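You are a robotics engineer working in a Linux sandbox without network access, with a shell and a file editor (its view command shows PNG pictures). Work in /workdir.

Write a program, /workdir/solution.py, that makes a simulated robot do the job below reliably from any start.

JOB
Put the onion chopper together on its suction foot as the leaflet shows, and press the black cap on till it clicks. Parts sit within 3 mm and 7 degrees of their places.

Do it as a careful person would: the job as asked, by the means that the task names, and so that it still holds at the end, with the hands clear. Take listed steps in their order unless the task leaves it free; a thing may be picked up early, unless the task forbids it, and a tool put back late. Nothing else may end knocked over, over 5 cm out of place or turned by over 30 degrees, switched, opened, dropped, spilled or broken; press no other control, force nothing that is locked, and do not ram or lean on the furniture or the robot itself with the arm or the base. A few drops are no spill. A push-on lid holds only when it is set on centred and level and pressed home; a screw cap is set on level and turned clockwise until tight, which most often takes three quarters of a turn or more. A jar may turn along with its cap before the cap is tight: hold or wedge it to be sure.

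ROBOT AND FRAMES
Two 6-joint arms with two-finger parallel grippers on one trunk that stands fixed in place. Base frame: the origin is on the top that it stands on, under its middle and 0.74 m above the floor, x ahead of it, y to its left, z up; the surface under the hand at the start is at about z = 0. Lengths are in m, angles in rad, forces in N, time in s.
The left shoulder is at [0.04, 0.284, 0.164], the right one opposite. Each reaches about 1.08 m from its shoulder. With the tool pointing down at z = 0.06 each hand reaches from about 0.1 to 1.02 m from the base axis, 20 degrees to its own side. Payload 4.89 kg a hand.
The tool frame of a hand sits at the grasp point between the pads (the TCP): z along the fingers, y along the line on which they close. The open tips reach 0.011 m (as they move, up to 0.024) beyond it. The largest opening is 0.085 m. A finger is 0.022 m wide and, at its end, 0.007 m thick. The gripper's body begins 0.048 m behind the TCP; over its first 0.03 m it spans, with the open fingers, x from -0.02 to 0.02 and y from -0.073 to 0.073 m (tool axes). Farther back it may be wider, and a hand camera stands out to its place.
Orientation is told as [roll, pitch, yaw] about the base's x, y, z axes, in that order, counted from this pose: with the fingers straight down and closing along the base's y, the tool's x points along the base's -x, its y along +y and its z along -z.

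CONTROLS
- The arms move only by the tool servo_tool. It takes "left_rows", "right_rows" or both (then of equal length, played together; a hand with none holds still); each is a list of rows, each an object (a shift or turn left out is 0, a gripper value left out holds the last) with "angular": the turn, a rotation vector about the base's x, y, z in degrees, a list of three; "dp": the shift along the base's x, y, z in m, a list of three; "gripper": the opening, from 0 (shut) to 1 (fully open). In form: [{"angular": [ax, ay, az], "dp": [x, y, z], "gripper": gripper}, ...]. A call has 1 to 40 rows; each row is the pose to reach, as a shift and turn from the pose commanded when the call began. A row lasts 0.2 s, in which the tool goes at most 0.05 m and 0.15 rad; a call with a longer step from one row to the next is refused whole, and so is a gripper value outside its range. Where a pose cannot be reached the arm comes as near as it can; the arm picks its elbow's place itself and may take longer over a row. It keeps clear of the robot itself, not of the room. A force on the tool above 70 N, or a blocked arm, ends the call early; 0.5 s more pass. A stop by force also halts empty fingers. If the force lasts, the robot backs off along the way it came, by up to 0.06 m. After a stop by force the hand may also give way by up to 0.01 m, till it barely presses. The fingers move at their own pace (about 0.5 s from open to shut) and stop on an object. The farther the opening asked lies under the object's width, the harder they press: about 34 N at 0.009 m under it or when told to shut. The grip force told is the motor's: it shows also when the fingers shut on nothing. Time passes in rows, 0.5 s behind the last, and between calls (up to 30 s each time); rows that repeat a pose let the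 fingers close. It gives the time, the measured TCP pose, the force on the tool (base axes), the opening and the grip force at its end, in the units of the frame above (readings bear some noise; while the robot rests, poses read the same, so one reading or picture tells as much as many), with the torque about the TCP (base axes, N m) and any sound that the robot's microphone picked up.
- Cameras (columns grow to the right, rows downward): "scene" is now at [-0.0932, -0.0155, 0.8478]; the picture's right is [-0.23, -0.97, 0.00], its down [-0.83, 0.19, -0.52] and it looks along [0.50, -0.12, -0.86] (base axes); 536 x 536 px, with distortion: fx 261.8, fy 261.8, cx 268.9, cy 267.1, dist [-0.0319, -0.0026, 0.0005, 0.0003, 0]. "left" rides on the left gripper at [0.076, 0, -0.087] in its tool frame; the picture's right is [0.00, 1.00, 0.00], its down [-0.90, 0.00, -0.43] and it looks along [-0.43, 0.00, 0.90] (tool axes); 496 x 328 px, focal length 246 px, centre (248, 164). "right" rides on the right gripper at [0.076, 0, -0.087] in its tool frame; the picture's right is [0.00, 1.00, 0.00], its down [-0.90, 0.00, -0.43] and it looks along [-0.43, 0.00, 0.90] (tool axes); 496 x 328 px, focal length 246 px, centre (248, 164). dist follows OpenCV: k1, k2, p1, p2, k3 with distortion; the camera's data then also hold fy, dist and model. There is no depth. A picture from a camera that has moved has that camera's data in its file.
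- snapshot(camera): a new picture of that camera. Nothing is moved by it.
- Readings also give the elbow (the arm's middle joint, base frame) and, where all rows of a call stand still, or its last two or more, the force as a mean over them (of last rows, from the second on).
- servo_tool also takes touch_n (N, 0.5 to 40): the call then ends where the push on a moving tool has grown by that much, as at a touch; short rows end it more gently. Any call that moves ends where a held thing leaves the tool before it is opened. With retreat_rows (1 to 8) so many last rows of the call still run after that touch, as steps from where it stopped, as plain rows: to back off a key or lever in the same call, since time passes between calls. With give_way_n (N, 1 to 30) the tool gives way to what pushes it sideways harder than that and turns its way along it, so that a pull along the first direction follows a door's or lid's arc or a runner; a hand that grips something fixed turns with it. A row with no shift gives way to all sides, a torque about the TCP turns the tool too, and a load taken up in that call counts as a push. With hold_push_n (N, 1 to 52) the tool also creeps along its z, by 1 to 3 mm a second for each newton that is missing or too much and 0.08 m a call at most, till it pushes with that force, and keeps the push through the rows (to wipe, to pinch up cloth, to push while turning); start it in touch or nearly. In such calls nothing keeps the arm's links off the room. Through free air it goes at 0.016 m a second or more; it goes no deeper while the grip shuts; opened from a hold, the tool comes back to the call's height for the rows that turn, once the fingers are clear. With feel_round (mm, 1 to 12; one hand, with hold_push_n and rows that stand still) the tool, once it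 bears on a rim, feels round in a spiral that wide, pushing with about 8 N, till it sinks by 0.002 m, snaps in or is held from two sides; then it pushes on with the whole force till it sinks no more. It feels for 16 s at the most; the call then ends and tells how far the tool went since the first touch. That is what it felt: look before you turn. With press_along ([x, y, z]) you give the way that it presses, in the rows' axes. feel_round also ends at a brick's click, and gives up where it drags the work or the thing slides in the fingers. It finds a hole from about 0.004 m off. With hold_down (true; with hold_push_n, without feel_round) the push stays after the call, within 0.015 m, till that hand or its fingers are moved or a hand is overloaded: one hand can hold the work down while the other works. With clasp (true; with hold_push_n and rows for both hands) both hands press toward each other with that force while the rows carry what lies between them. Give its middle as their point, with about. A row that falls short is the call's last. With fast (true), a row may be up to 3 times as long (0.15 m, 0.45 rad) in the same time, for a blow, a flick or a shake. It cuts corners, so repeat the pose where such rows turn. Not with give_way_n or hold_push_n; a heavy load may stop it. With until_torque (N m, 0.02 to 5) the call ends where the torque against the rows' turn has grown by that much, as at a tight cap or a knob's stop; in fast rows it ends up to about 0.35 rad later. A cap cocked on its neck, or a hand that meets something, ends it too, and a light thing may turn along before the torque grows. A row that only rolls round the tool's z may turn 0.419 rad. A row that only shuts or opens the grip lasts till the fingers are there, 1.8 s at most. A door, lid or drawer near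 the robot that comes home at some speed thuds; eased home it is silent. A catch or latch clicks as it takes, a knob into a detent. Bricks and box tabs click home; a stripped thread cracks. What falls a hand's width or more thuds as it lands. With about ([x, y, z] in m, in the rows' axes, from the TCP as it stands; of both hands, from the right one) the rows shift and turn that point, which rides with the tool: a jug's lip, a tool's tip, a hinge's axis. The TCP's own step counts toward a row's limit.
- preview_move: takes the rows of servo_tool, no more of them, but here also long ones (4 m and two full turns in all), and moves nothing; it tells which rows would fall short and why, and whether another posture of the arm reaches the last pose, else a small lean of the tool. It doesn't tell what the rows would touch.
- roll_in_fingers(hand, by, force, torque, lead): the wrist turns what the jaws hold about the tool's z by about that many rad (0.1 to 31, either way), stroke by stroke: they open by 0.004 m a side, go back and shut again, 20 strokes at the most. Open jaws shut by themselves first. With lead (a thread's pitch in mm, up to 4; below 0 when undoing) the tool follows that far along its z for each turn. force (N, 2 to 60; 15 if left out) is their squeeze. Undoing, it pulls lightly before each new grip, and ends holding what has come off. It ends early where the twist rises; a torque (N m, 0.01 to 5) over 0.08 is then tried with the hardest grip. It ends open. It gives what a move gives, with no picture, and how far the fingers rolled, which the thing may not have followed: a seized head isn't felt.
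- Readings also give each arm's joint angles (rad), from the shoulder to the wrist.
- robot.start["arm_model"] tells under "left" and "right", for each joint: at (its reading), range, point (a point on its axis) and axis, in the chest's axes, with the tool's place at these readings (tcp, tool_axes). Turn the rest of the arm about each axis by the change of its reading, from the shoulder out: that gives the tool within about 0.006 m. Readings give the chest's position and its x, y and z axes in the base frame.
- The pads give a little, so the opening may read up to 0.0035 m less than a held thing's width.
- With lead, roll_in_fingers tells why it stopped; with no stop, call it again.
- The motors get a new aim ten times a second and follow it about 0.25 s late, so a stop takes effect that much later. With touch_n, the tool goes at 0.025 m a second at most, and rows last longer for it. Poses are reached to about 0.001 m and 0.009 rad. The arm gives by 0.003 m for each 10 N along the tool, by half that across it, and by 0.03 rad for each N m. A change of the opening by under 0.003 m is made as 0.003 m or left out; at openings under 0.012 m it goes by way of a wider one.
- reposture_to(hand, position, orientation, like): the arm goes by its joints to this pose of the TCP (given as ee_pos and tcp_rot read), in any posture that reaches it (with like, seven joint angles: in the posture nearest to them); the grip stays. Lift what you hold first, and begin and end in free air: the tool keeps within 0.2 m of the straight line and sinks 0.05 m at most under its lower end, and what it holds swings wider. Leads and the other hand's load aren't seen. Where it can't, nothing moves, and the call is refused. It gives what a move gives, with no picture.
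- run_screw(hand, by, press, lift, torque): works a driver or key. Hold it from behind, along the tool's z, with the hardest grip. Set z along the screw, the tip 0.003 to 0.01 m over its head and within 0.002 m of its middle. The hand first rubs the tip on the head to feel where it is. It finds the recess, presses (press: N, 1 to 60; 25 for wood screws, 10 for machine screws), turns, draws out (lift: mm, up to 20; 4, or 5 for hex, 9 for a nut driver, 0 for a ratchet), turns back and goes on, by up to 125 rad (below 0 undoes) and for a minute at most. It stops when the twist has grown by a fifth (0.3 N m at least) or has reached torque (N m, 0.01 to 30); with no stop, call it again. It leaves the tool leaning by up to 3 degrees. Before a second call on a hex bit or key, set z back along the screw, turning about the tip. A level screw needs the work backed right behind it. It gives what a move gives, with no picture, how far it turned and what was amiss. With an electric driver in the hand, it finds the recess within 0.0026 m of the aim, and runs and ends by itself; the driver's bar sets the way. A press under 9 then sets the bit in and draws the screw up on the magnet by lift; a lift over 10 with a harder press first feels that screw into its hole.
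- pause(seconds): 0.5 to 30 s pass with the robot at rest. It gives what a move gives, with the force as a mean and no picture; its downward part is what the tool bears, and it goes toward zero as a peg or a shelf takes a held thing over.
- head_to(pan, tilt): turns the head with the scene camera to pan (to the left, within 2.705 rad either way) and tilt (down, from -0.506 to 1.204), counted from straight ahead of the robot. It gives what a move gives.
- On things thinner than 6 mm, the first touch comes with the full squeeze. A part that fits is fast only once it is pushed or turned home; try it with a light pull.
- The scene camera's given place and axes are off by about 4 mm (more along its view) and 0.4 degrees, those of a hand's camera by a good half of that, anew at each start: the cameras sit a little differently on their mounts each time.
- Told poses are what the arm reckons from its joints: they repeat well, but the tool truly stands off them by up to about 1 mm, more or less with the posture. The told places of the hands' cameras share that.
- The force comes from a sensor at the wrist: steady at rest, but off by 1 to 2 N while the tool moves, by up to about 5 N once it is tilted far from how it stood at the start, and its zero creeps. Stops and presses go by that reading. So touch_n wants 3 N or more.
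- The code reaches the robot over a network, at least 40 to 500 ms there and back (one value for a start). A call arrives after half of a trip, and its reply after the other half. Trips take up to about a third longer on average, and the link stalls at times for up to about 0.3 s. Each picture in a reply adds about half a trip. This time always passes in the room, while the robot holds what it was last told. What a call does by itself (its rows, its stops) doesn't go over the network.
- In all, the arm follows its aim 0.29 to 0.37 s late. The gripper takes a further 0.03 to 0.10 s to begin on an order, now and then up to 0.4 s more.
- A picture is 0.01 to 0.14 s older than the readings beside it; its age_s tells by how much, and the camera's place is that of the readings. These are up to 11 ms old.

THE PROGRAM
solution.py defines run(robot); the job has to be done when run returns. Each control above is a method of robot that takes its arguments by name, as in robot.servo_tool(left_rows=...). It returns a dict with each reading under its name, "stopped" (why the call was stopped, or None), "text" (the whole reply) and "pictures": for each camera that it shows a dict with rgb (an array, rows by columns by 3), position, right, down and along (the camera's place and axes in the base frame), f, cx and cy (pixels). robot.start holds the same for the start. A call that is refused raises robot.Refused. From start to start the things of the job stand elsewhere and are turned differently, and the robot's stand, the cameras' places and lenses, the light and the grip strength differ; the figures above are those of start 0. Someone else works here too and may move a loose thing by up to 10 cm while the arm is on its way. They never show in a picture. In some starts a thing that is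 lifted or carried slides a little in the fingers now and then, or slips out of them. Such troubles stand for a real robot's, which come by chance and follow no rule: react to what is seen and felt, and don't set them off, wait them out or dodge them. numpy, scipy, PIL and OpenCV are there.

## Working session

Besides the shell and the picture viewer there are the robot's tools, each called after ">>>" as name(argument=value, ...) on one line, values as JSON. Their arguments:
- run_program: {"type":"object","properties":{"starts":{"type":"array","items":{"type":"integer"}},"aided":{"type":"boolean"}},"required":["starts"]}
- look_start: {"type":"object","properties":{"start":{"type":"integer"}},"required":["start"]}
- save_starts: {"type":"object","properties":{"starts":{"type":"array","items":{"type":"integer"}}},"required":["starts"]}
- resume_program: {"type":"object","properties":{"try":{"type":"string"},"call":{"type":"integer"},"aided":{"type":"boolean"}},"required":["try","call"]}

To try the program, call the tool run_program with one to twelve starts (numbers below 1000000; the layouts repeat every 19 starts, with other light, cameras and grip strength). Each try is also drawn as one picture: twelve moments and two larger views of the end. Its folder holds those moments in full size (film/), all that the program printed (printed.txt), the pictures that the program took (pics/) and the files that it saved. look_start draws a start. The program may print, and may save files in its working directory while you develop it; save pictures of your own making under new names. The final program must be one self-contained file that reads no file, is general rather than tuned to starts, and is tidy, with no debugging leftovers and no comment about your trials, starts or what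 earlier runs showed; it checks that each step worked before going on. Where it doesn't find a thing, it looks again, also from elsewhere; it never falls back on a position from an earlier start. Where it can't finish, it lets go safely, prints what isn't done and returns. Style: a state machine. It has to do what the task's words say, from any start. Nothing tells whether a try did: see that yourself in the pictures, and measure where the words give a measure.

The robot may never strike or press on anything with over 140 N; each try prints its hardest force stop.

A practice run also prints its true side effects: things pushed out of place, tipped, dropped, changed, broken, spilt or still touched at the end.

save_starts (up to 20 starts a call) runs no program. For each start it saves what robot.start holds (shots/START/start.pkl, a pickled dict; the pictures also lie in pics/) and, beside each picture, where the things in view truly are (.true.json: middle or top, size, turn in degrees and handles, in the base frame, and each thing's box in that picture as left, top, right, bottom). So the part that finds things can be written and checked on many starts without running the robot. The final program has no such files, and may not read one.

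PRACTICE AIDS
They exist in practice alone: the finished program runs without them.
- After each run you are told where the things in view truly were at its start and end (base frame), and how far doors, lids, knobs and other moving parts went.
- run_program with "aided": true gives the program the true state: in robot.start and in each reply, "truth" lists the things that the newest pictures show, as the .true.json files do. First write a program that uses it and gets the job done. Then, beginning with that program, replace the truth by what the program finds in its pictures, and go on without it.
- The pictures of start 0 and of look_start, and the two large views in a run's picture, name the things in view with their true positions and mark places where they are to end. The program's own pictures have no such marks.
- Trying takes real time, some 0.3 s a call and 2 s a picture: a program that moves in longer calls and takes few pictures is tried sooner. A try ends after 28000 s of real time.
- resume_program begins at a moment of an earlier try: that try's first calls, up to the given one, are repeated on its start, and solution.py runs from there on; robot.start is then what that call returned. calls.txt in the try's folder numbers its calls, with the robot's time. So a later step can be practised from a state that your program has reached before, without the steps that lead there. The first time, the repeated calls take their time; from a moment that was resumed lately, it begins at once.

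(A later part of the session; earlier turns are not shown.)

>>> run_program(starts=[0])

```text
start 0: the program ran to its end; ended at 14 s after 39 calls; force stops 0; side effects: none; picture: runs/007_start0/film.png
truly, at the start (base frame, m): crank chopper bowl middle [0.419, 0.071, 0.04], turned -106.0 degrees; square spindle middle [0.469, 0.315, 0.062], turned 71.0 degrees; green paddle middle [0.277, 0.166, 0.01], turned -116.0 degrees; spacer ring middle [0.432, 0.23, 0.007], turned 125.0 degrees; orange paddle middle [0.279, 0.045, 0.01], turned -51.0 degrees; splash guard middle [0.349, -0.417, 0.007], turned 165.0 degrees; crank chopper lid middle [0.189, -0.205, 0.015], turned -131.0 degrees; crank middle [0.253, -0.5, 0.022], turned 81.0 degrees; spindle cap middle [0.397, -0.042, 0.008], turned -56.0 degrees; leaflet middle [0.7, -0.231, 0.133], turned -91.0 degrees
truly, at the end (base frame, m): crank chopper bowl middle [0.419, 0.071, 0.04], turned -106.0 degrees; square spindle middle [0.469, 0.315, 0.062], turned 71.0 degrees; green paddle middle [0.277, 0.166, 0.01], turned -116.0 degrees; spacer ring middle [0.432, 0.23, 0.007], turned 125.0 degrees; orange paddle middle [0.279, 0.045, 0.01], turned -51.0 degrees; splash guard middle [0.349, -0.417, 0.007], turned 165.0 degrees; crank chopper lid middle [0.189, -0.205, 0.015], turned -131.0 degrees; crank middle [0.253, -0.5, 0.022], turned 81.0 degrees; spindle cap middle [0.397, -0.042, 0.008], turned -56.0 degrees; leaflet middle [0.7, -0.231, 0.133], turned -91.0 degrees
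rt by 0.051 m and 0.0 rad; no clear posture reaches the last pose from here; it does with the tool turned by [0.0, 0.262, 0.0] rad about the base axes)
[0.12, 0.01] left every row is in reach
[0.12, 0.01] right every row is in reach
[0.1, -0.14] left every row is in reach
[0.1, -0.14] right every row is in reach
[0.134, -0.267] left left hand would fall short: row 2, 3 (row 2: the arm would meet the other arm; short by 0.047 m and 0.0 rad; no clear posture reaches the last pose from here)
[0.134, -0.267] right right hand would fall short: row 3 (row 3: the arm would meet the robot's body; short by 0.136 m and 0.0 rad; no clear posture reaches the last pose from here; it does with the tool turned by [-0.524, 0.0, 0.0] rad about the base axes)
{'stopped': None, 'text': "t: 13.9\nleft_ee_pos: [0.5182, 0.2158, 0.3434]\nleft_tcp_rot: [0.0, -0.002, 0.0]\nleft_contact_force: [-0.1, 0.0, -0.1]\nleft_ft_torque: [0.0, -0.02, 0.0]\nleft_grip_width: 0.0851\nleft_gripper_force: 0.0\nleft_joint angles: [0.148, -0.021, 0.0, 1.6, 1.581, 1.571, 0.148]\nleft_elbow: [0.0499, 0.414, 0.5891]\nright_ee_pos: [0.3998, -0.2999, 0.3001]\nright_tcp_rot: [0.0, -0.001, 0.0]\nright_contact_force: [-0.2, 0.2, 0.1]\nright_ft_torque: [-0.03, -0.02, 0.0]\nright_grip_width: 0.0851\nright_gripper_force: 0.0\nright_joint angles: [-0.04, -0.379, 0.0, 1.993, 1.616, 1.571, -0.04]\nright_elbow: [-0.0969, -0.4069, 0.559]\nright joints allow a turn about the tool's z of: [2.967, -2.967]\nchest position: [0.0001, 0.0001, 0.1639]\nchest axes: [[1.0, 0.0, 0.0], [0.0, 1.0, 0.0], [0.0, 0.0, 1.0]]\nhead pan, tilt: [-0.227, 1.026]", 't': 13.9, 'left_ee_pos': [0.5182, 0.2158, 0.3434], 'left_tcp_rot': [0.0, -0.002, 0.0], 'left_contact_force': [-0.1, 0.0, -0.1], 'left_ft_torque': [0.0, -0.02, 0.0], 'left_grip_width': 0.0851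, 'left_gripper_force': 0.0, 'left_joint angles': [0.148, -0.021, 0.0, 1.6, 1.581, 1.571, 0.148], 'left_elbow': [0.0499, 0.414, 0.5891], 'right_ee_pos': [0.3998, -0.2999, 0.3001], 'right_tcp_rot': [0.0, -0.001, 0.0], 'right_contact_force': [-0.2, 0.2, 0.1], 'right_ft_torque': [-0.03, -0.02, 0.0], 'right_grip_width': 0.0851, 'right_gripper_force': 0.0, 'right_joint angles': [-0.04, -0.379, 0.0, 1.993, 1.616, 1.571, -0.04], 'right_elbow': [-0.0969, -0.4069, 0.559], "right joints allow a turn about the tool's z of": [2.967, -2.967], 'chest position': [0.0001, 0.0001, 0.1639], 'chest axes': [[1.0, 0.0, 0.0], [0.0, 1.0, 0.0], [0.0, 0.0, 1.0]], 'head pan, tilt': [-0.227, 1.026], 'pictures': {}}
```

```bash
cd /workdir; head -n 39 runs/007_start0/printed.txt | sed 's/right hand would fall short//; s/no clear posture reaches the last pose from here/NCP/; s/rad about the base axes//' | cut -c1-330
```

```text
{'stopped': None, 'text': ": row 2 (row 2: the arm would meet the robot's body; short by 0.032 m and 0.0 rad; NCP; it does with the tool turned by [-0.262, 0.052, 0.0] )", 'right hand would fall short': "row 2 (row 2: the arm would meet the robot's body; short by 0.032 m and 0.0 rad; no clear posture reaches the last pose from h
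-2.5 : row 2 (row 2: the arm would meet the robot's body; short by 0.031 m and 0.0 rad; NCP; it does with the tool turned by [0.209, 0.157, 0.0] )
-1.7 : row 2 (row 2: the arm would meet the robot's body; short by 0.034 m and 0.0 rad; NCP; it does with the tool turned by [0.035, 0.262, 0.0] )
-1 : row 2 (row 2: the arm would meet the robot's body; short by 0.078 m and 0.0 rad; NCP; it does with the tool turned by [-0.14, 0.227, 0.0] )
-0.5 : row 2 (row 2: the arm would meet the robot's body; short by 0.032 m and 0.0 rad; NCP; it does with the tool turned by [-0.07, 0.244, 0.0] )
0 : row 2 (row 2: the arm would meet the robot's body; short by 0.032 m and 0.0 rad; NCP; it does with the tool turned by [-0.262, 0.0, 0.0] )
0.7 : row 2 (row 2: the arm would meet the robot's body; short by 0.032 m and 0.0 rad; NCP; it does with the tool turned by [-0.262, 0.017, 0.0] )
2.4 : row 1, 2 (row 1: joint 6 at its end (1 is at the shoulder); short by 0.05 m and 0.279 rad; NCP; it does with the tool turned by [-0.262, -0.017, 0.0] )
0.17 0 : row 1, 2 (row 1: the arm would meet the robot's body; short by 0.03 m and 0.0 rad; NCP; it does with the tool turned by [-0.524, 0.0, 0.0] )
0.17 1.57 : row 1, 2 (row 1: the arm would meet the robot's body; short by 0.029 m and 0.122 rad; NCP; it does with the tool turned by [-0.367, 0.367, 0.0] )
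0.17 -1.57 : row 1, 2 (row 1: the arm would meet the robot's body; short by 0.029 m and 0.122 rad; NCP; it does with the tool turned by [0.0, 0.524, 0.0] )
0.17 2.8 : row 1, 2 (row 1: joint 6 at its end (1 is at the shoulder); short by 0.044 m and 0.332 rad; NCP; it does with the tool turned by [-0.244, 0.087, 0.0] )
0.19 0 : row 1, 2 (row 1: the arm would meet the robot's body; short by 0.013 m and 0.0 rad; another posture of the arm reaches the last pose)
0.19 1.57 : row 1, 2 (row 1: the arm would meet the robot's body; short by 0.014 m and 0.052 rad; another posture of the arm reaches the last pose)
0.19 -1.57 : row 1, 2 (row 1: the arm would meet the robot's body; short by 0.014 m and 0.052 rad; another posture of the arm reaches the last pose)
0.19 2.8 : row 1, 2 (row 1: joint 6 at its end (1 is at the shoulder); short by 0.038 m and 0.297 rad; NCP; it does with the tool turned by [-0.244, -0.105, 0.0] )
0.21 0 : row 2 (row 2: the arm would meet the robot's body; short by 0.038 m and 0.0 rad; NCP; it does with the tool turned by [-0.262, 0.0, 0.0] )
0.21 1.57 : row 2 (row 2: the arm would meet the robot's body; short by 0.038 m and 0.0 rad; NCP; it does with the tool turned by [-0.192, -0.192, 0.0] )
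0.21 -1.57 : row 2 (row 2: the arm would meet the robot's body; short by 0.038 m and 0.0 rad; NCP; it does with the tool turned by [0.0, 0.262, 0.0] )
0.21 2.8 : row 1, 2 (row 1: joint 6 at its end (1 is at the shoulder); short by 0.032 m and 0.262 rad; NCP; it does with the tool turned by [-0.244, -0.105, 0.0] )
0.23 0 : row 2 (row 2: the arm would meet the robot's body; short by 0.021 m and 0.0 rad; NCP; it does with the tool turned by [-0.192, 0.192, 0.0] )
0.23 1.57 : row 2 (row 2: the arm would meet the robot's body; short by 0.021 m and 0.0 rad; NCP; it does with the tool turned by [-0.192, -0.192, 0.0] )
0.23 -1.57 : row 2 (row 2: the arm would meet the robot's body; short by 0.021 m and 0.0 rad; NCP; it does with the tool turned by [0.0, 0.262, 0.0] )
0.23 2.8 : row 1, 2 (row 1: joint 6 at its end (1 is at the shoulder); short by 0.028 m and 0.227 rad; NCP; it does with the tool turned by [-0.087, -0.244, 0.0] )
0.25 0 every row is in reach
0.25 1.57 every row is in reach
0.25 -1.57 every row is in reach
0.25 2.8 : row 1, 2 (row 1: joint 6 at its end (1 is at the shoulder); short by 0.024 m and 0.192 rad; another posture of the arm reaches the last pose)
[0.0, 0.11] left every row is in reach
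[0.0, 0.11] right : row 3 (row 3: the arm would meet the robot's body; short by 0.141 m and 0.0 rad; NCP; it does with the tool turned by [-0.192, 0.192, 0.0] )
[0.02, 0.13] left every row is in reach
[0.02, 0.13] right : row 2, 3 (row 2: the arm would meet the other arm; short by 0.051 m and 0.0 rad; NCP; it does with the tool turned by [0.0, 0.262, 0.0] )
[0.12, 0.01] left every row is in reach
[0.12, 0.01] right every row is in reach
[0.1, -0.14] left every row is in reach
[0.1, -0.14] right every row is in reach
[0.134, -0.267] left left hand would fall short: row 2, 3 (row 2: the arm would meet the other arm; short by 0.047 m and 0.0 rad; NCP)
[0.134, -0.267] right : row 3 (row 3: the arm would meet the robot's body; short by 0.136 m and 0.0 rad; NCP; it does with the tool turned by [-0.524, 0.0, 0.0] )
{'stopped': None, 'text': "t: 13.9\nleft_ee_pos: [0.5182, 0.2158, 0.3434]\nleft_tcp_rot: [0.0, -0.002, 0.0]\nleft_contact_force: [-0.1, 0.0, -0.1]\nleft_ft_torque: [0.0, -0.02, 0.0]\nleft_grip_width: 0.0851\nleft_gripper_force: 0.0\nleft_joint angles: [0.148, -0.021, 0.0, 1.6, 1.581, 1.571, 0.148]\nleft_elbow: [0.0499, 0.414, 0.
```

```bash
cd /workdir; cat > dev/rec.py <<'EOF'


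# ---- development recorder ----
class _Rec:
    def __init__(s, robot):
        s._r = robot; s.start = robot.start; s.Refused = robot.Refused; s.log = [('start', {}, robot.start)]
    def note(s, tag, **k): s.log.append(('note', dict(k, tag=tag), {}))
    def __getattr__(s, n):
        f = getattr(s._r, n)
        def g(**k):
            o = f(**k); s.log.append((n, k, o)); return o
        return g
    def save(s):
        import pickle
        pickle.dump(s.log, open('log.pkl', 'wb'))
EOF
cat > dev/mot0.py <<'EOF'
import numpy as np, cv2, time
from scipy.spatial.transform import Rotation as Rot
R0=np.diag([-1.,1,-1])
def rot(rpy): return Rot.from_euler('xyz',rpy).as_matrix()@R0
BASE={'left':np.array([0.06,0.42]),'right':np.array([0.06,-0.42])}
SG={'left':1,'right':-1}
def wrap(a): return (a+np.pi)%(2*np.pi)-np.pi
def heading(h,p):
    d=np.array(p[:2])-BASE[h]; return np.arctan2(d[1],d[0])+SG[h]*np.arcsin(min(1,0.133/np.linalg.norm(d)))
class M:
    def __init__(s,r): s.r=r; s.last=r.start; s.cmd={h:s.meas(h) for h in BASE}
    def meas(s,h):
        q=np.r_[s.last[h+'_ee_pos'],s.last[h+'_tcp_rot']]; hd=heading(h,q); q[5]=hd+wrap(q[5]-hd); return q
    def go(s,h,q,g=None,line=False,step=0.045,hold=1,**k):
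        q=np.array(q,float); a=s.cmd[h].copy(); hd=heading(h,q); q[5]=hd+wrap(q[5]-hd)
        def pol(q): d=q[:2]-BASE[h]; return np.r_[np.linalg.norm(d),np.arctan2(d[1],d[0]),q[2:]]
        for n in range(1,400):
            t=np.linspace(0,1,n+1)[:,None]
            if line: Q=a+(q-a)*t
            else:
                Q=pol(a)+(pol(q)-pol(a))*t; Q[:,:2]=BASE[h]+Q[:,:1]*np.c_[np.cos(Q[:,1]),np.sin(Q[:,1])]
            D=np.diff(Q,axis=0)
            if np.linalg.norm(D[:,:3],axis=1).max()<=step and np.abs(D[:,3:]).sum(1).max()<=0.145: break
        Q=list(Q[1:])+[q]*hold
        while Q:
            C,Q=Q[:20],Q[20:]; a=s.cmd[h]
            rows=[{'dp':(c[:3]-a[:3]).tolist(),'angular':np.degrees(Rot.from_matrix(rot(c[3:])@rot(a[3:]).T).as_rotvec()).tolist()} for c in C]
            if g is not None:
                for r in rows: r['gripper']=g
            o=s.r.servo_tool(**{h+'_rows':rows},**k); s.last=o
            m=s.meas(h)
            if o['stopped'] or np.linalg.norm(m[:3]-C[-1][:3])>0.004:
                print('STOP',h,o['stopped'],m.round(4),C[-1].round(4)); s.cmd[h]=m; return o
            s.cmd[h]=C[-1].copy()
        return o
    def snap(s,h,tag):
        s.r.note(tag,cmd=s.cmd[h].copy()); o=s.r.snapshot(camera=h); return o
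    def cam(s,h,tgt,dist,yaw,pitch):
        R=rot([0,pitch,yaw]); c=np.array(tgt)-dist*(R@[-0.4307,0,0.9025])
        return np.r_[c-R@[0.076,0,-0.087],0,pitch,yaw]
EOF
cat dev/mot0.py dev/rec.py > solution.py; cat >> solution.py <<'EOF'
def run(robot):
    r=_Rec(robot); m=M(r); t0=time.time()
    for h in BASE:
        q=m.cmd[h].copy(); q[2]=0.36; m.go(h,q,g=1.0)
    def park(h): m.go(h,[0.22,0.80*SG[h],0.36,0,0,heading(h,[0.22,0.80*SG[h]])])
    park('right')
    for h in BASE:
        s=SG[h]
        for (x,y,yaw,pitch) in [(0.46,0.38,0,0.3),(0.46,0.04,0,0.3),(0.26,0.10,-0.3,0.445)]:
            m.go(h,[x,y*s,0.34,0,pitch,yaw*s]); m.snap(h,'survey')
        if h=='left':
            # rough foot: bright neutral ring search is done offline; use the scene's usual place here
            pass
        park(h)
    r.snapshot(camera='scene')
    print(time.time()-t0)
    r.save()
EOF
```

```text
(no output)
```

>>> run_program(starts=[0,10,6], aided=true)

```text
start 0: the program ran to its end; ended at 37 s after 20 calls; force stops 0; side effects: none; picture: runs/008_start0/film.png
truly, at the start (base frame, m): crank chopper bowl middle [0.419, 0.071, 0.04], turned -106.0 degrees; square spindle middle [0.469, 0.315, 0.062], turned 71.0 degrees; green paddle middle [0.277, 0.166, 0.01], turned -116.0 degrees; spacer ring middle [0.432, 0.23, 0.007], turned 125.0 degrees; orange paddle middle [0.279, 0.045, 0.01], turned -51.0 degrees; splash guard middle [0.349, -0.417, 0.007], turned 165.0 degrees; crank chopper lid middle [0.189, -0.205, 0.015], turned -131.0 degrees; crank middle [0.253, -0.5, 0.022], turned 81.0 degrees; spindle cap middle [0.397, -0.042, 0.008], turned -56.0 degrees; leaflet middle [0.7, -0.231, 0.133], turned -91.0 degrees
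truly, at the end (base frame, m): crank chopper bowl middle [0.419, 0.071, 0.04], turned -106.0 degrees; square spindle middle [0.469, 0.315, 0.062], turned 71.0 degrees; green paddle middle [0.277, 0.166, 0.01], turned -116.0 degrees; spacer ring middle [0.432, 0.23, 0.007], turned 125.0 degrees; orange paddle middle [0.279, 0.045, 0.01], turned -51.0 degrees; splash guard middle [0.349, -0.417, 0.007], turned 165.0 degrees; crank chopper lid middle [0.189, -0.205, 0.015], turned -131.0 degrees; spindle cap middle [0.397, -0.042, 0.008], turned -56.0 degrees
14.061438798904419

start 10: the program ran to its end; ended at 37 s after 21 calls; force stops 0; side effects: none; picture: runs/008_start10/film.png
truly, at the start (base frame, m): crank chopper bowl middle [0.457, 0.308, 0.04], turned 79.0 degrees; square spindle middle [0.016, 0.132, 0.062], turned -108.0 degrees; green paddle middle [0.343, 0.09, 0.01], turned 122.0 degrees; orange paddle middle [0.222, 0.169, 0.01], turned 130.0 degrees; splash guard middle [0.38, -0.253, 0.007], turned 0.0 degrees; crank chopper lid middle [0.189, -0.251, 0.015], turned 77.0 degrees; crank middle [0.275, -0.388, 0.022], turned -29.0 degrees; spindle cap middle [0.12, 0.016, 0.008], turned 146.0 degrees; leaflet middle [0.587, -0.049, 0.133], turned -90.0 degrees
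truly, at the end (base frame, m): crank chopper bowl middle [0.457, 0.308, 0.04], turned 79.0 degrees; square spindle middle [0.016, 0.132, 0.062], turned -108.0 degrees; green paddle middle [0.343, 0.09, 0.01], turned 122.0 degrees; spacer ring middle [0.209, 0.313, 0.007], turned -129.0 degrees; orange paddle middle [0.222, 0.169, 0.01], turned 130.0 degrees; splash guard middle [0.38, -0.253, 0.007], turned 0.0 degrees; crank chopper lid middle [0.189, -0.251, 0.015], turned 77.0 degrees; crank middle [0.275, -0.388, 0.022], turned -29.0 degrees; spindle cap middle [0.12, 0.016, 0.008], turned 146.0 degrees
14.100298404693604

start 6: the program ran to its end; ended at 35 s after 20 calls; force stops 0; side effects: none; picture: runs/008_start6/film.png
truly, at the start (base frame, m): crank chopper bowl middle [0.145, 0.031, 0.04], turned 72.0 degrees; square spindle middle [0.415, 0.0, 0.062], turned 155.0 degrees; green paddle middle [0.243, 0.339, 0.01], turned -105.0 degrees; spacer ring middle [0.314, 0.211, 0.007], turned 0.0 degrees; orange paddle middle [0.578, 0.26, 0.01], turned 83.0 degrees; splash guard middle [0.483, -0.476, 0.007], turned -96.0 degrees; crank chopper lid middle [0.333, -0.205, 0.015], turned -57.0 degrees; spindle cap middle [0.306, -0.415, 0.008], turned 113.0 degrees; leaflet middle [0.636, -0.083, 0.133], turned -87.0 degrees
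truly, at the end (base frame, m): crank chopper bowl middle [0.145, 0.031, 0.04], turned 72.0 degrees; square spindle middle [0.415, 0.0, 0.062], turned 155.0 degrees; green paddle middle [0.243, 0.339, 0.01], turned -105.0 degrees; spacer ring middle [0.314, 0.211, 0.007], turned 0.0 degrees; orange paddle middle [0.578, 0.26, 0.01], turned 83.0 degrees; splash guard middle [0.483, -0.476, 0.007], turned -96.0 degrees; crank chopper lid middle [0.333, -0.205, 0.015], turned -57.0 degrees; crank middle [0.121, -0.303, 0.022], turned 66.0 degrees; spindle cap middle [0.306, -0.415, 0.008], turned 113.0 degrees
13.661902904510498
```

```bash
cd /workdir; ls runs; python3 -c "
import pickle,numpy as np,cv2,glob
R=[]
for d in sorted(glob.glob('runs/*/log.pkl'))[-3:]:
    L=pickle.load(open(d,'rb'))
    ims=[list(o['pictures'].values())[0]['rgb'] for n,k,o in L if n=='snapshot']
    R+=[np.hstack([i[::-1,::-1] for i in ims[:3]]+[ims[6][100:428,20:516]]),np.hstack([i[::-1,::-1] for i in ims[3:6]]+[ims[0]*0])]
cv2.imwrite('pics/b.png',np.vstack(R)[...,::-1])
"
```

```text
002_start1
003_start0
004_start0
005_start0
006_start0
007_start0
008_start0
008_start10
008_start6
```

View /workdir/pics/b.png

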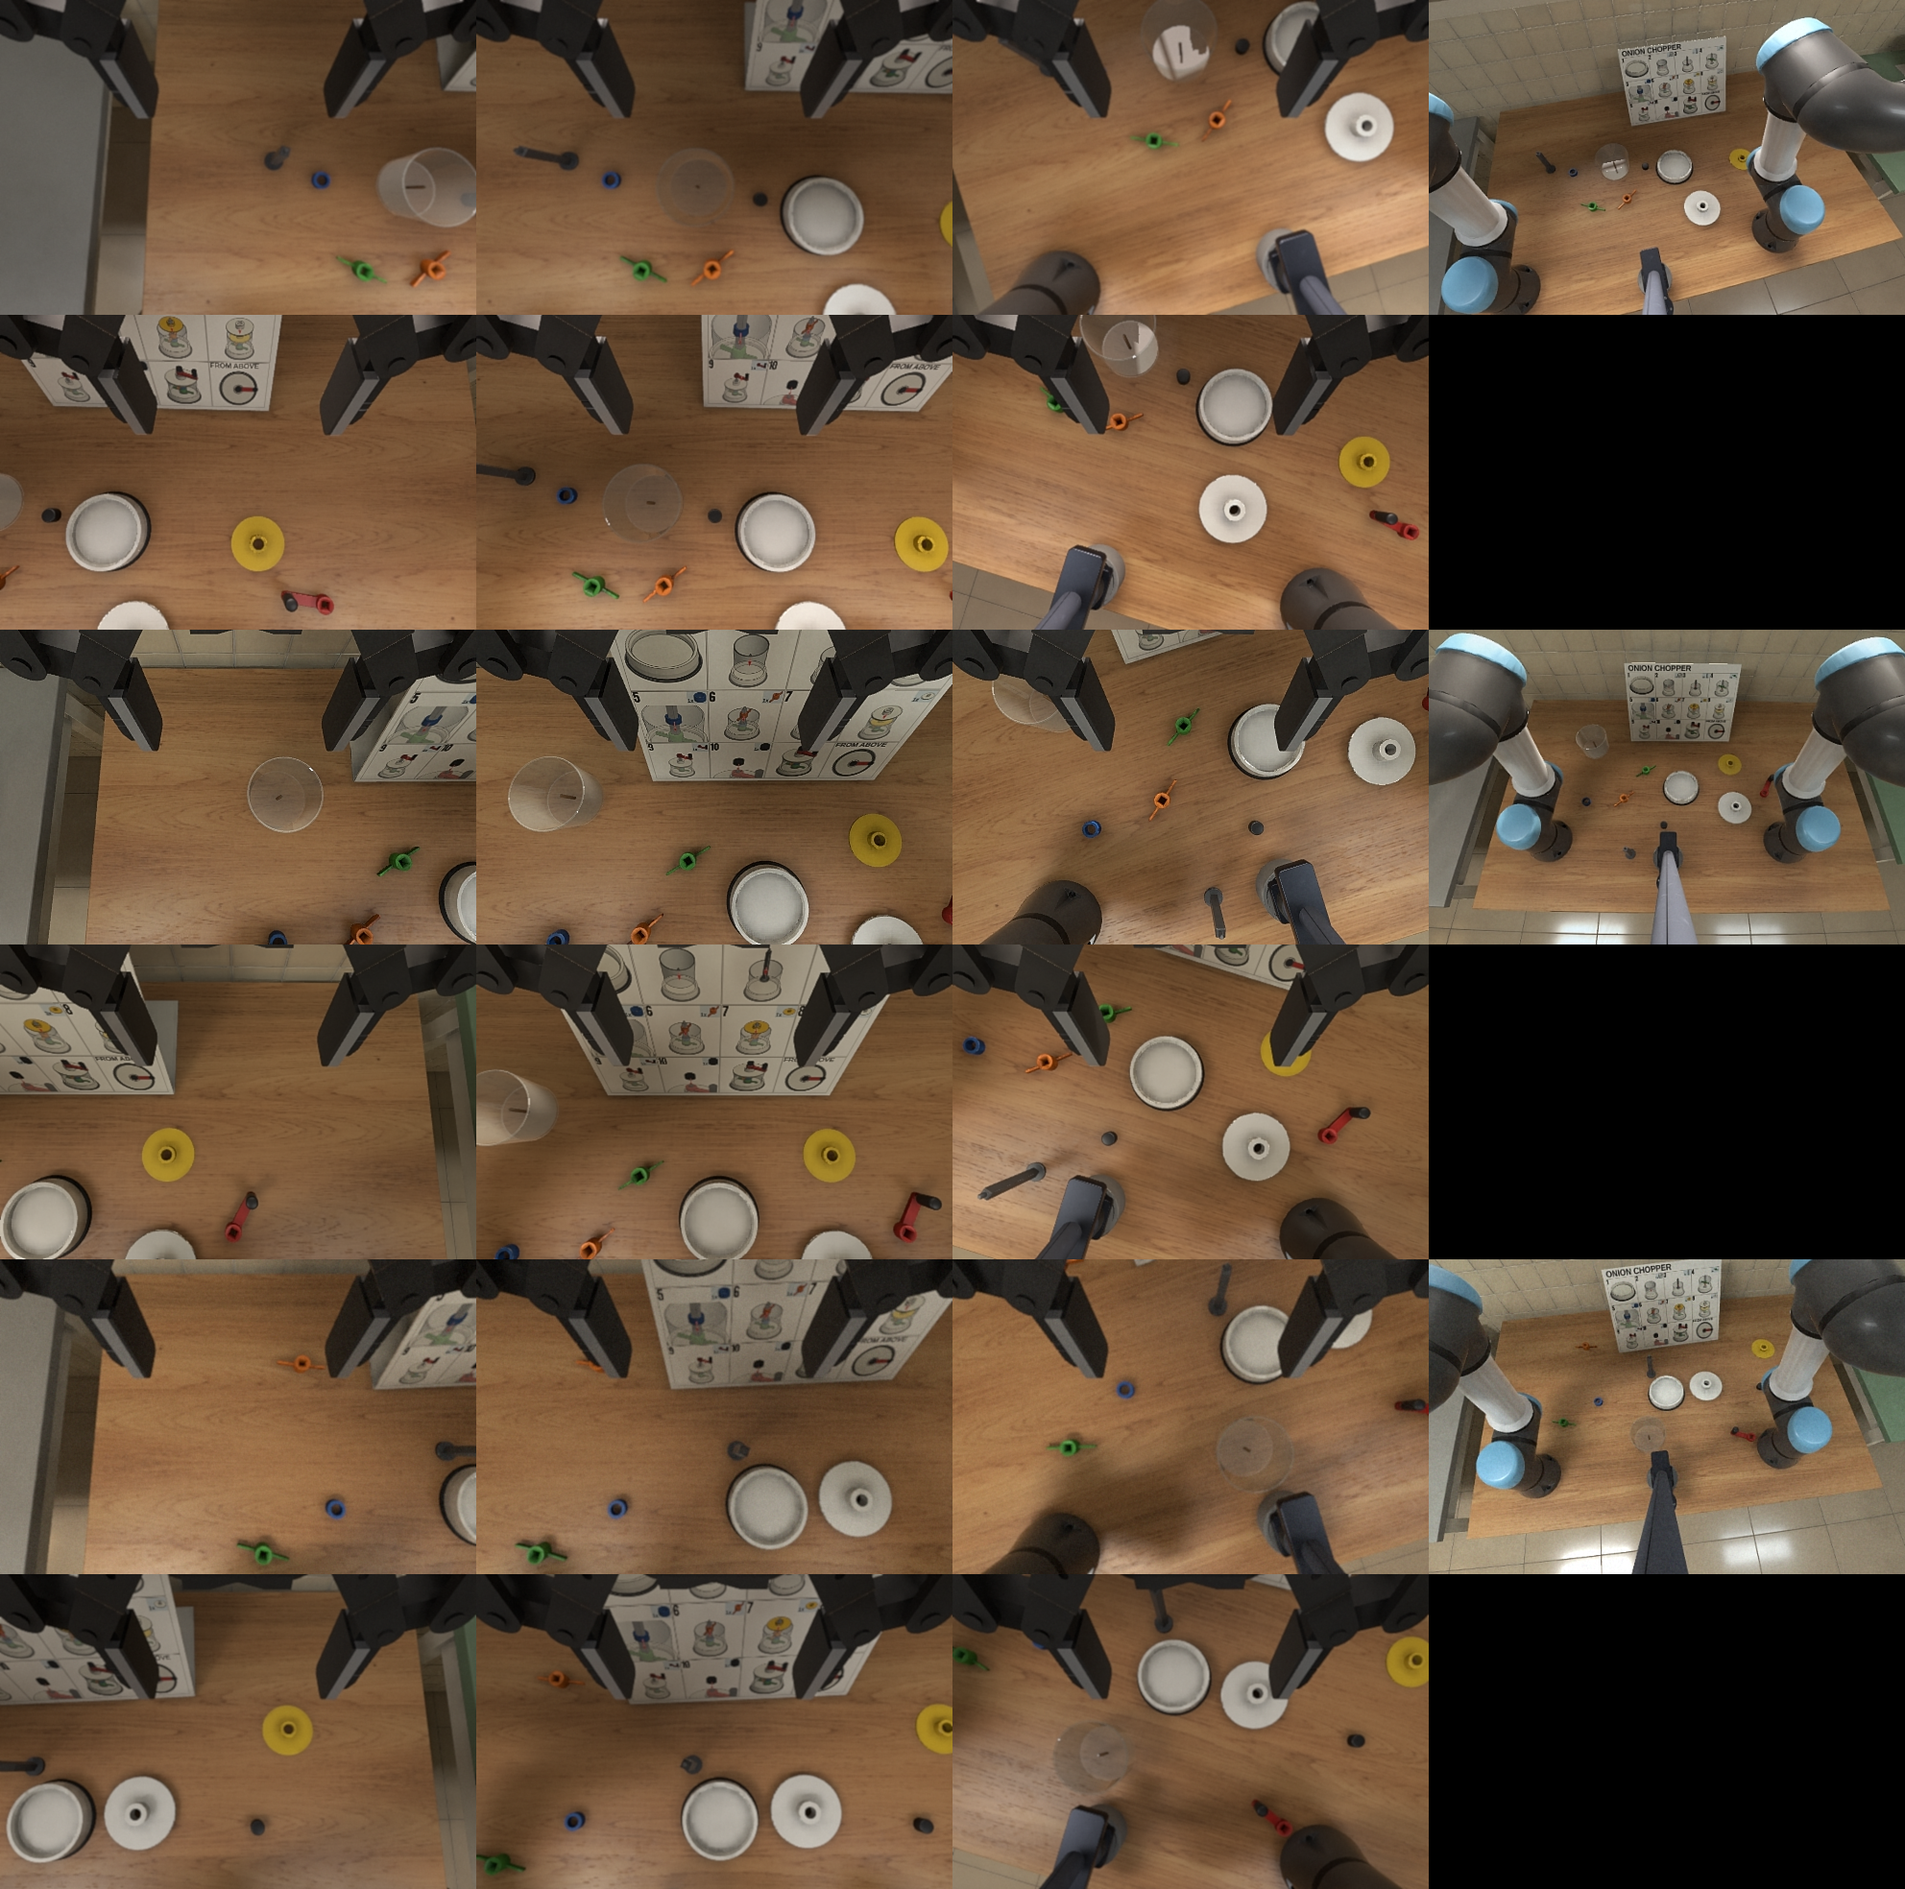

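```bash
cd /workdir; sed -i 's/\[(0.46,0.38,0,0.3),(0.46,0.04,0,0.3),(0.26,0.10,-0.3,0.445)\]/[(0.46,0.40,0,0.3),(0.48,0.06,0,0.3),(0.24,0.13,-0.3,0.445)]/; s/y\*s,0.34,0/y*s,0.39,0/' solution.py; grep -n "0.39" solution.py
```

```text
65:            m.go(h,[x,y*s,0.39,0,pitch,yaw*s]); m.snap(h,'survey')
```

>>> run_program(starts=[19,20,21,22,23,24,25,26,27,28], aided=true)

```text
start 19: the program ran to its end; ended at 37 s after 20 calls; force stops 0; side effects: none; picture: runs/009_start19/film.png
truly, at the start (base frame, m): crank chopper bowl middle [0.419, 0.071, 0.04], turned -106.0 degrees; square spindle middle [0.469, 0.315, 0.062], turned 71.0 degrees; green paddle middle [0.277, 0.166, 0.01], turned -116.0 degrees; spacer ring middle [0.432, 0.23, 0.007], turned 125.0 degrees; orange paddle middle [0.279, 0.045, 0.01], turned -51.0 degrees; splash guard middle [0.349, -0.417, 0.007], turned 165.0 degrees; crank chopper lid middle [0.189, -0.205, 0.015], turned -131.0 degrees; spindle cap middle [0.397, -0.042, 0.008], turned -56.0 degrees; leaflet middle [0.7, -0.231, 0.133], turned -91.0 degrees
truly, at the end (base frame, m): crank chopper bowl middle [0.419, 0.071, 0.04], turned -106.0 degrees; square spindle middle [0.469, 0.315, 0.062], turned 71.0 degrees; green paddle middle [0.277, 0.166, 0.01], turned -116.0 degrees; spacer ring middle [0.432, 0.23, 0.007], turned 125.0 degrees; orange paddle middle [0.279, 0.045, 0.01], turned -51.0 degrees; splash guard middle [0.349, -0.417, 0.007], turned 165.0 degrees; crank chopper lid middle [0.189, -0.205, 0.015], turned -131.0 degrees; spindle cap middle [0.397, -0.042, 0.008], turned -56.0 degrees
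15.867155075073242

start 20: the program ran to its end; ended at 42 s after 21 calls; force stops 0; side effects: none; picture: runs/009_start20/film.png
truly, at the start (base frame, m): crank chopper bowl middle [0.399, 0.073, 0.04], turned -114.0 degrees; square spindle middle [0.52, 0.082, 0.062], turned 107.0 degrees; green paddle middle [0.439, 0.333, 0.01], turned -122.0 degrees; spacer ring middle [0.226, 0.234, 0.007], turned 93.0 degrees; orange paddle middle [0.383, 0.245, 0.01], turned -179.0 degrees; splash guard middle [0.428, -0.525, 0.007], turned 34.0 degrees; crank chopper lid middle [0.445, -0.242, 0.015], turned 110.0 degrees; crank middle [0.134, -0.267, 0.022], turned -29.0 degrees; spindle cap middle [0.204, -0.14, 0.008], turned -12.0 degrees; leaflet middle [0.672, -0.002, 0.133], turned -95.0 degrees
truly, at the end (base frame, m): crank chopper bowl middle [0.399, 0.073, 0.04], turned -114.0 degrees; square spindle middle [0.52, 0.082, 0.062], turned 107.0 degrees; green paddle middle [0.439, 0.333, 0.01], turned -122.0 degrees; spacer ring middle [0.226, 0.234, 0.007], turned 93.0 degrees; orange paddle middle [0.383, 0.245, 0.01], turned -179.0 degrees; splash guard middle [0.428, -0.525, 0.007], turned 34.0 degrees; crank chopper lid middle [0.445, -0.242, 0.015], turned 110.0 degrees; crank middle [0.134, -0.267, 0.022], turned -29.0 degrees; spindle cap middle [0.204, -0.14, 0.008], turned -12.0 degrees
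16.682805061340332

start 21: the program ran to its end; ended at 36 s after 20 calls; force stops 0; side effects: none; picture: runs/009_start21/film.png
truly, at the start (base frame, m): crank chopper bowl middle [0.299, 0.13, 0.04], turned 9.0 degrees; square spindle middle [0.17, -0.039, 0.062], turned 112.0 degrees; green paddle middle [0.158, 0.043, 0.01], turned -156.0 degrees; spacer ring middle [0.399, 0.011, 0.007], turned 146.0 degrees; orange paddle middle [0.197, 0.319, 0.01], turned -90.0 degrees; splash guard middle [0.32, -0.563, 0.007], turned 34.0 degrees; crank chopper lid middle [0.366, -0.377, 0.015], turned -78.0 degrees; crank middle [0.163, -0.234, 0.022], turned 29.0 degrees; spindle cap middle [0.286, -0.044, 0.008], turned 14.0 degrees; leaflet middle [0.605, -0.132, 0.133], turned -92.0 degrees
truly, at the end (base frame, m): crank chopper bowl middle [0.299, 0.13, 0.04], turned 9.0 degrees; square spindle middle [0.17, -0.039, 0.062], turned 112.0 degrees; green paddle middle [0.158, 0.043, 0.01], turned -156.0 degrees; spacer ring middle [0.399, 0.011, 0.007], turned 146.0 degrees; orange paddle middle [0.197, 0.319, 0.01], turned -90.0 degrees; crank chopper lid middle [0.366, -0.377, 0.015], turned -78.0 degrees; crank middle [0.163, -0.234, 0.022], turned 29.0 degrees; spindle cap middle [0.286, -0.044, 0.008], turned 14.0 degrees
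15.30732536315918

start 22: the program ran to its end; ended at 36 s after 20 calls; force stops 0; side effects: none; picture: runs/009_start22/film.png
truly, at the start (base frame, m): crank chopper bowl middle [0.459, 0.011, 0.04], turned -145.0 degrees; square spindle middle [0.38, -0.323, 0.062], turned 9.0 degrees; green paddle middle [0.268, -0.047, 0.01], turned -180.0 degrees; spacer ring middle [0.514, 0.189, 0.007], turned 127.0 degrees; orange paddle middle [0.367, 0.184, 0.01], turned -143.0 degrees; splash guard middle [0.422, -0.58, 0.007], turned 47.0 degrees; crank chopper lid middle [0.225, -0.242, 0.015], turned -142.0 degrees; crank middle [0.174, -0.488, 0.022], turned 39.0 degrees; leaflet middle [0.691, -0.023, 0.133], turned -89.0 degrees
truly, at the end (base frame, m): crank chopper bowl middle [0.459, 0.011, 0.04], turned -145.0 degrees; square spindle middle [0.38, -0.323, 0.062], turned 9.0 degrees; green paddle middle [0.268, -0.047, 0.01], turned -180.0 degrees; spacer ring middle [0.514, 0.189, 0.007], turned 127.0 degrees; orange paddle middle [0.367, 0.184, 0.01], turned -143.0 degrees; crank chopper lid middle [0.225, -0.242, 0.015], turned -142.0 degrees; spindle cap middle [0.269, -0.409, 0.008], turned 76.0 degrees
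15.226606607437134

start 23: the program ran to its end; ended at 36 s after 21 calls; force stops 0; side effects: none; picture: runs/009_start23/film.png
truly, at the start (base frame, m): crank chopper bowl middle [0.507, 0.222, 0.04], turned -96.0 degrees; square spindle middle [0.499, 0.336, 0.062], turned -65.0 degrees; green paddle middle [0.196, 0.139, 0.01], turned -50.0 degrees; spacer ring middle [0.285, 0.054, 0.007], turned -23.0 degrees; orange paddle middle [0.318, 0.284, 0.01], turned 133.0 degrees; splash guard middle [0.419, -0.389, 0.007], turned -172.0 degrees; crank chopper lid middle [0.372, -0.2, 0.015], turned 92.0 degrees; crank middle [0.163, -0.24, 0.022], turned 37.0 degrees; spindle cap middle [0.202, -0.062, 0.008], turned 23.0 degrees; leaflet middle [0.623, -0.175, 0.133], turned -87.0 degrees
truly, at the end (base frame, m): crank chopper bowl middle [0.507, 0.222, 0.04], turned -96.0 degrees; square spindle middle [0.499, 0.336, 0.062], turned -65.0 degrees; green paddle middle [0.196, 0.139, 0.01], turned -50.0 degrees; spacer ring middle [0.285, 0.054, 0.007], turned -23.0 degrees; orange paddle middle [0.318, 0.284, 0.01], turned 133.0 degrees; splash guard middle [0.419, -0.389, 0.007], turned -172.0 degrees; crank chopper lid middle [0.372, -0.2, 0.015], turned 92.0 degrees; crank middle [0.163, -0.24, 0.022], turned 37.0 degrees; spindle cap middle [0.202, -0.062, 0.008], turned 23.0 degrees
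14.553373098373413

start 24: the program ran to its end; ended at 42 s after 20 calls; force stops 0; side effects: none; picture: runs/009_start24/film.png
truly, at the start (base frame, m): crank chopper bowl middle [0.412, 0.104, 0.04], turned -14.0 degrees; square spindle middle [0.303, 0.175, 0.062], turned 97.0 degrees; green paddle middle [0.157, 0.008, 0.01], turned 170.0 degrees; spacer ring middle [0.193, 0.137, 0.007], turned 82.0 degrees; orange paddle middle [0.484, 0.305, 0.01], turned -122.0 degrees; splash guard middle [0.48, -0.407, 0.007], turned 150.0 degrees; crank chopper lid middle [0.405, -0.227, 0.015], turned 51.0 degrees; crank middle [0.247, -0.367, 0.022], turned 61.0 degrees; spindle cap middle [0.247, -0.14, 0.008], turned 64.0 degrees; leaflet middle [0.677, -0.019, 0.133], turned -85.0 degrees
truly, at the end (base frame, m): crank chopper bowl middle [0.412, 0.104, 0.04], turned -14.0 degrees; square spindle middle [0.303, 0.175, 0.062], turned 97.0 degrees; green paddle middle [0.157, 0.008, 0.01], turned 170.0 degrees; spacer ring middle [0.193, 0.137, 0.007], turned 82.0 degrees; orange paddle middle [0.484, 0.305, 0.01], turned -122.0 degrees; splash guard middle [0.48, -0.407, 0.007], turned 150.0 degrees; crank chopper lid middle [0.405, -0.227, 0.015], turned 51.0 degrees; crank middle [0.247, -0.367, 0.022], turned 61.0 degrees; spindle cap middle [0.247, -0.14, 0.008], turned 64.0 degrees
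16.844244718551636

start 25: the program ran to its end; ended at 45 s after 21 calls; force stops 0; side effects: none; picture: runs/009_start25/film.png
truly, at the start (base frame, m): crank chopper bowl middle [0.145, 0.031, 0.04], turned 72.0 degrees; square spindle middle [0.415, 0.0, 0.062], turned 155.0 degrees; green paddle middle [0.243, 0.339, 0.01], turned -105.0 degrees; spacer ring middle [0.314, 0.211, 0.007], turned 0.0 degrees; orange paddle middle [0.578, 0.26, 0.01], turned 83.0 degrees; splash guard middle [0.483, -0.476, 0.007], turned -96.0 degrees; crank chopper lid middle [0.333, -0.205, 0.015], turned -57.0 degrees; spindle cap middle [0.306, -0.415, 0.008], turned 113.0 degrees; leaflet middle [0.636, -0.083, 0.133], turned -87.0 degrees
truly, at the end (base frame, m): crank chopper bowl middle [0.145, 0.031, 0.04], turned 72.0 degrees; square spindle middle [0.415, 0.0, 0.062], turned 155.0 degrees; green paddle middle [0.243, 0.339, 0.01], turned -105.0 degrees; spacer ring middle [0.314, 0.211, 0.007], turned 0.0 degrees; orange paddle middle [0.578, 0.26, 0.01], turned 83.0 degrees; splash guard middle [0.483, -0.476, 0.007], turned -96.0 degrees; crank chopper lid middle [0.333, -0.205, 0.015], turned -57.0 degrees; crank middle [0.121, -0.303, 0.022], turned 66.0 degrees; spindle cap middle [0.306, -0.415, 0.008], turned 113.0 degrees
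17.8333158493042

start 26: the program ran to its end; ended at 35 s after 21 calls; force stops 0; side effects: none; picture: runs/009_start26/film.png
truly, at the start (base frame, m): crank chopper bowl middle [0.448, 0.134, 0.04], turned -143.0 degrees; square spindle middle [0.183, 0.033, 0.062], turned -163.0 degrees; green paddle middle [0.272, 0.15, 0.01], turned -102.0 degrees; spacer ring middle [0.372, 0.405, 0.007], turned -87.0 degrees; orange paddle middle [0.419, 0.315, 0.01], turned 105.0 degrees; splash guard middle [0.619, -0.302, 0.007], turned 18.0 degrees; crank chopper lid middle [0.465, -0.219, 0.015], turned 79.0 degrees; crank middle [0.158, -0.145, 0.022], turned -155.0 degrees; spindle cap middle [0.328, -0.202, 0.008], turned -87.0 degrees; leaflet middle [0.678, 0.014, 0.133], turned -89.0 degrees
truly, at the end (base frame, m): crank chopper bowl middle [0.448, 0.134, 0.04], turned -143.0 degrees; square spindle middle [0.183, 0.033, 0.062], turned -163.0 degrees; green paddle middle [0.272, 0.15, 0.01], turned -102.0 degrees; spacer ring middle [0.372, 0.405, 0.007], turned -87.0 degrees; orange paddle middle [0.419, 0.315, 0.01], turned 105.0 degrees; splash guard middle [0.619, -0.302, 0.007], turned 18.0 degrees; crank chopper lid middle [0.465, -0.219, 0.015], turned 79.0 degrees; crank middle [0.158, -0.145, 0.022], turned -155.0 degrees; spindle cap middle [0.328, -0.202, 0.008], turned -87.0 degrees
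14.092252016067505

start 27: the program ran to its end; ended at 38 s after 20 calls; force stops 0; side effects: none; picture: runs/009_start27/film.png
truly, at the start (base frame, m): crank chopper bowl middle [0.217, 0.0, 0.04], turned 80.0 degrees; square spindle middle [0.474, -0.057, 0.062], turned -178.0 degrees; green paddle middle [0.26, 0.18, 0.01], turned -84.0 degrees; spacer ring middle [0.463, 0.059, 0.007], turned -166.0 degrees; orange paddle middle [0.373, 0.249, 0.01], turned -72.0 degrees; splash guard middle [0.33, -0.393, 0.007], turned 28.0 degrees; crank chopper lid middle [0.424, -0.204, 0.015], turned -72.0 degrees; crank middle [0.197, -0.331, 0.022], turned 15.0 degrees; spindle cap middle [0.298, -0.2, 0.008], turned 160.0 degrees; leaflet middle [0.626, -0.092, 0.133], turned -87.0 degrees
truly, at the end (base frame, m): crank chopper bowl middle [0.217, 0.0, 0.04], turned 80.0 degrees; square spindle middle [0.474, -0.057, 0.062], turned -178.0 degrees; green paddle middle [0.26, 0.18, 0.01], turned -84.0 degrees; spacer ring middle [0.463, 0.059, 0.007], turned -166.0 degrees; orange paddle middle [0.373, 0.249, 0.01], turned -72.0 degrees; splash guard middle [0.33, -0.393, 0.007], turned 28.0 degrees; crank chopper lid middle [0.424, -0.204, 0.015], turned -72.0 degrees; crank middle [0.197, -0.331, 0.022], turned 15.0 degrees; spindle cap middle [0.298, -0.2, 0.008], turned 160.0 degrees
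15.449307918548584

start 28: the program ran to its end; ended at 34 s after 20 calls; force stops 0; side effects: none; picture: runs/009_start28/film.png
truly, at the start (base frame, m): crank chopper bowl middle [0.371, 0.127, 0.04], turned 62.0 degrees; square spindle middle [0.247, 0.019, 0.062], turned 28.0 degrees; green paddle middle [0.237, 0.174, 0.01], turned 61.0 degrees; spacer ring middle [0.38, 0.288, 0.007], turned 16.0 degrees; orange paddle middle [0.273, 0.314, 0.01], turned 83.0 degrees; splash guard middle [0.379, -0.252, 0.007], turned 170.0 degrees; crank chopper lid middle [0.285, -0.407, 0.015], turned -70.0 degrees; crank middle [0.1, -0.142, 0.022], turned 13.0 degrees; spindle cap middle [0.179, -0.253, 0.008], turned 34.0 degrees; leaflet middle [0.673, -0.053, 0.133], turned -92.0 degrees
truly, at the end (base frame, m): crank chopper bowl middle [0.371, 0.127, 0.04], turned 62.0 degrees; square spindle middle [0.247, 0.019, 0.062], turned 28.0 degrees; green paddle middle [0.237, 0.174, 0.01], turned 61.0 degrees; spacer ring middle [0.38, 0.288, 0.007], turned 16.0 degrees; orange paddle middle [0.273, 0.314, 0.01], turned 83.0 degrees; splash guard middle [0.379, -0.252, 0.007], turned 170.0 degrees; crank chopper lid middle [0.285, -0.407, 0.015], turned -70.0 degrees; crank middle [0.1, -0.142, 0.022], turned 13.0 degrees; spindle cap middle [0.179, -0.253, 0.008], turned 34.0 degrees
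14.605990648269653
```

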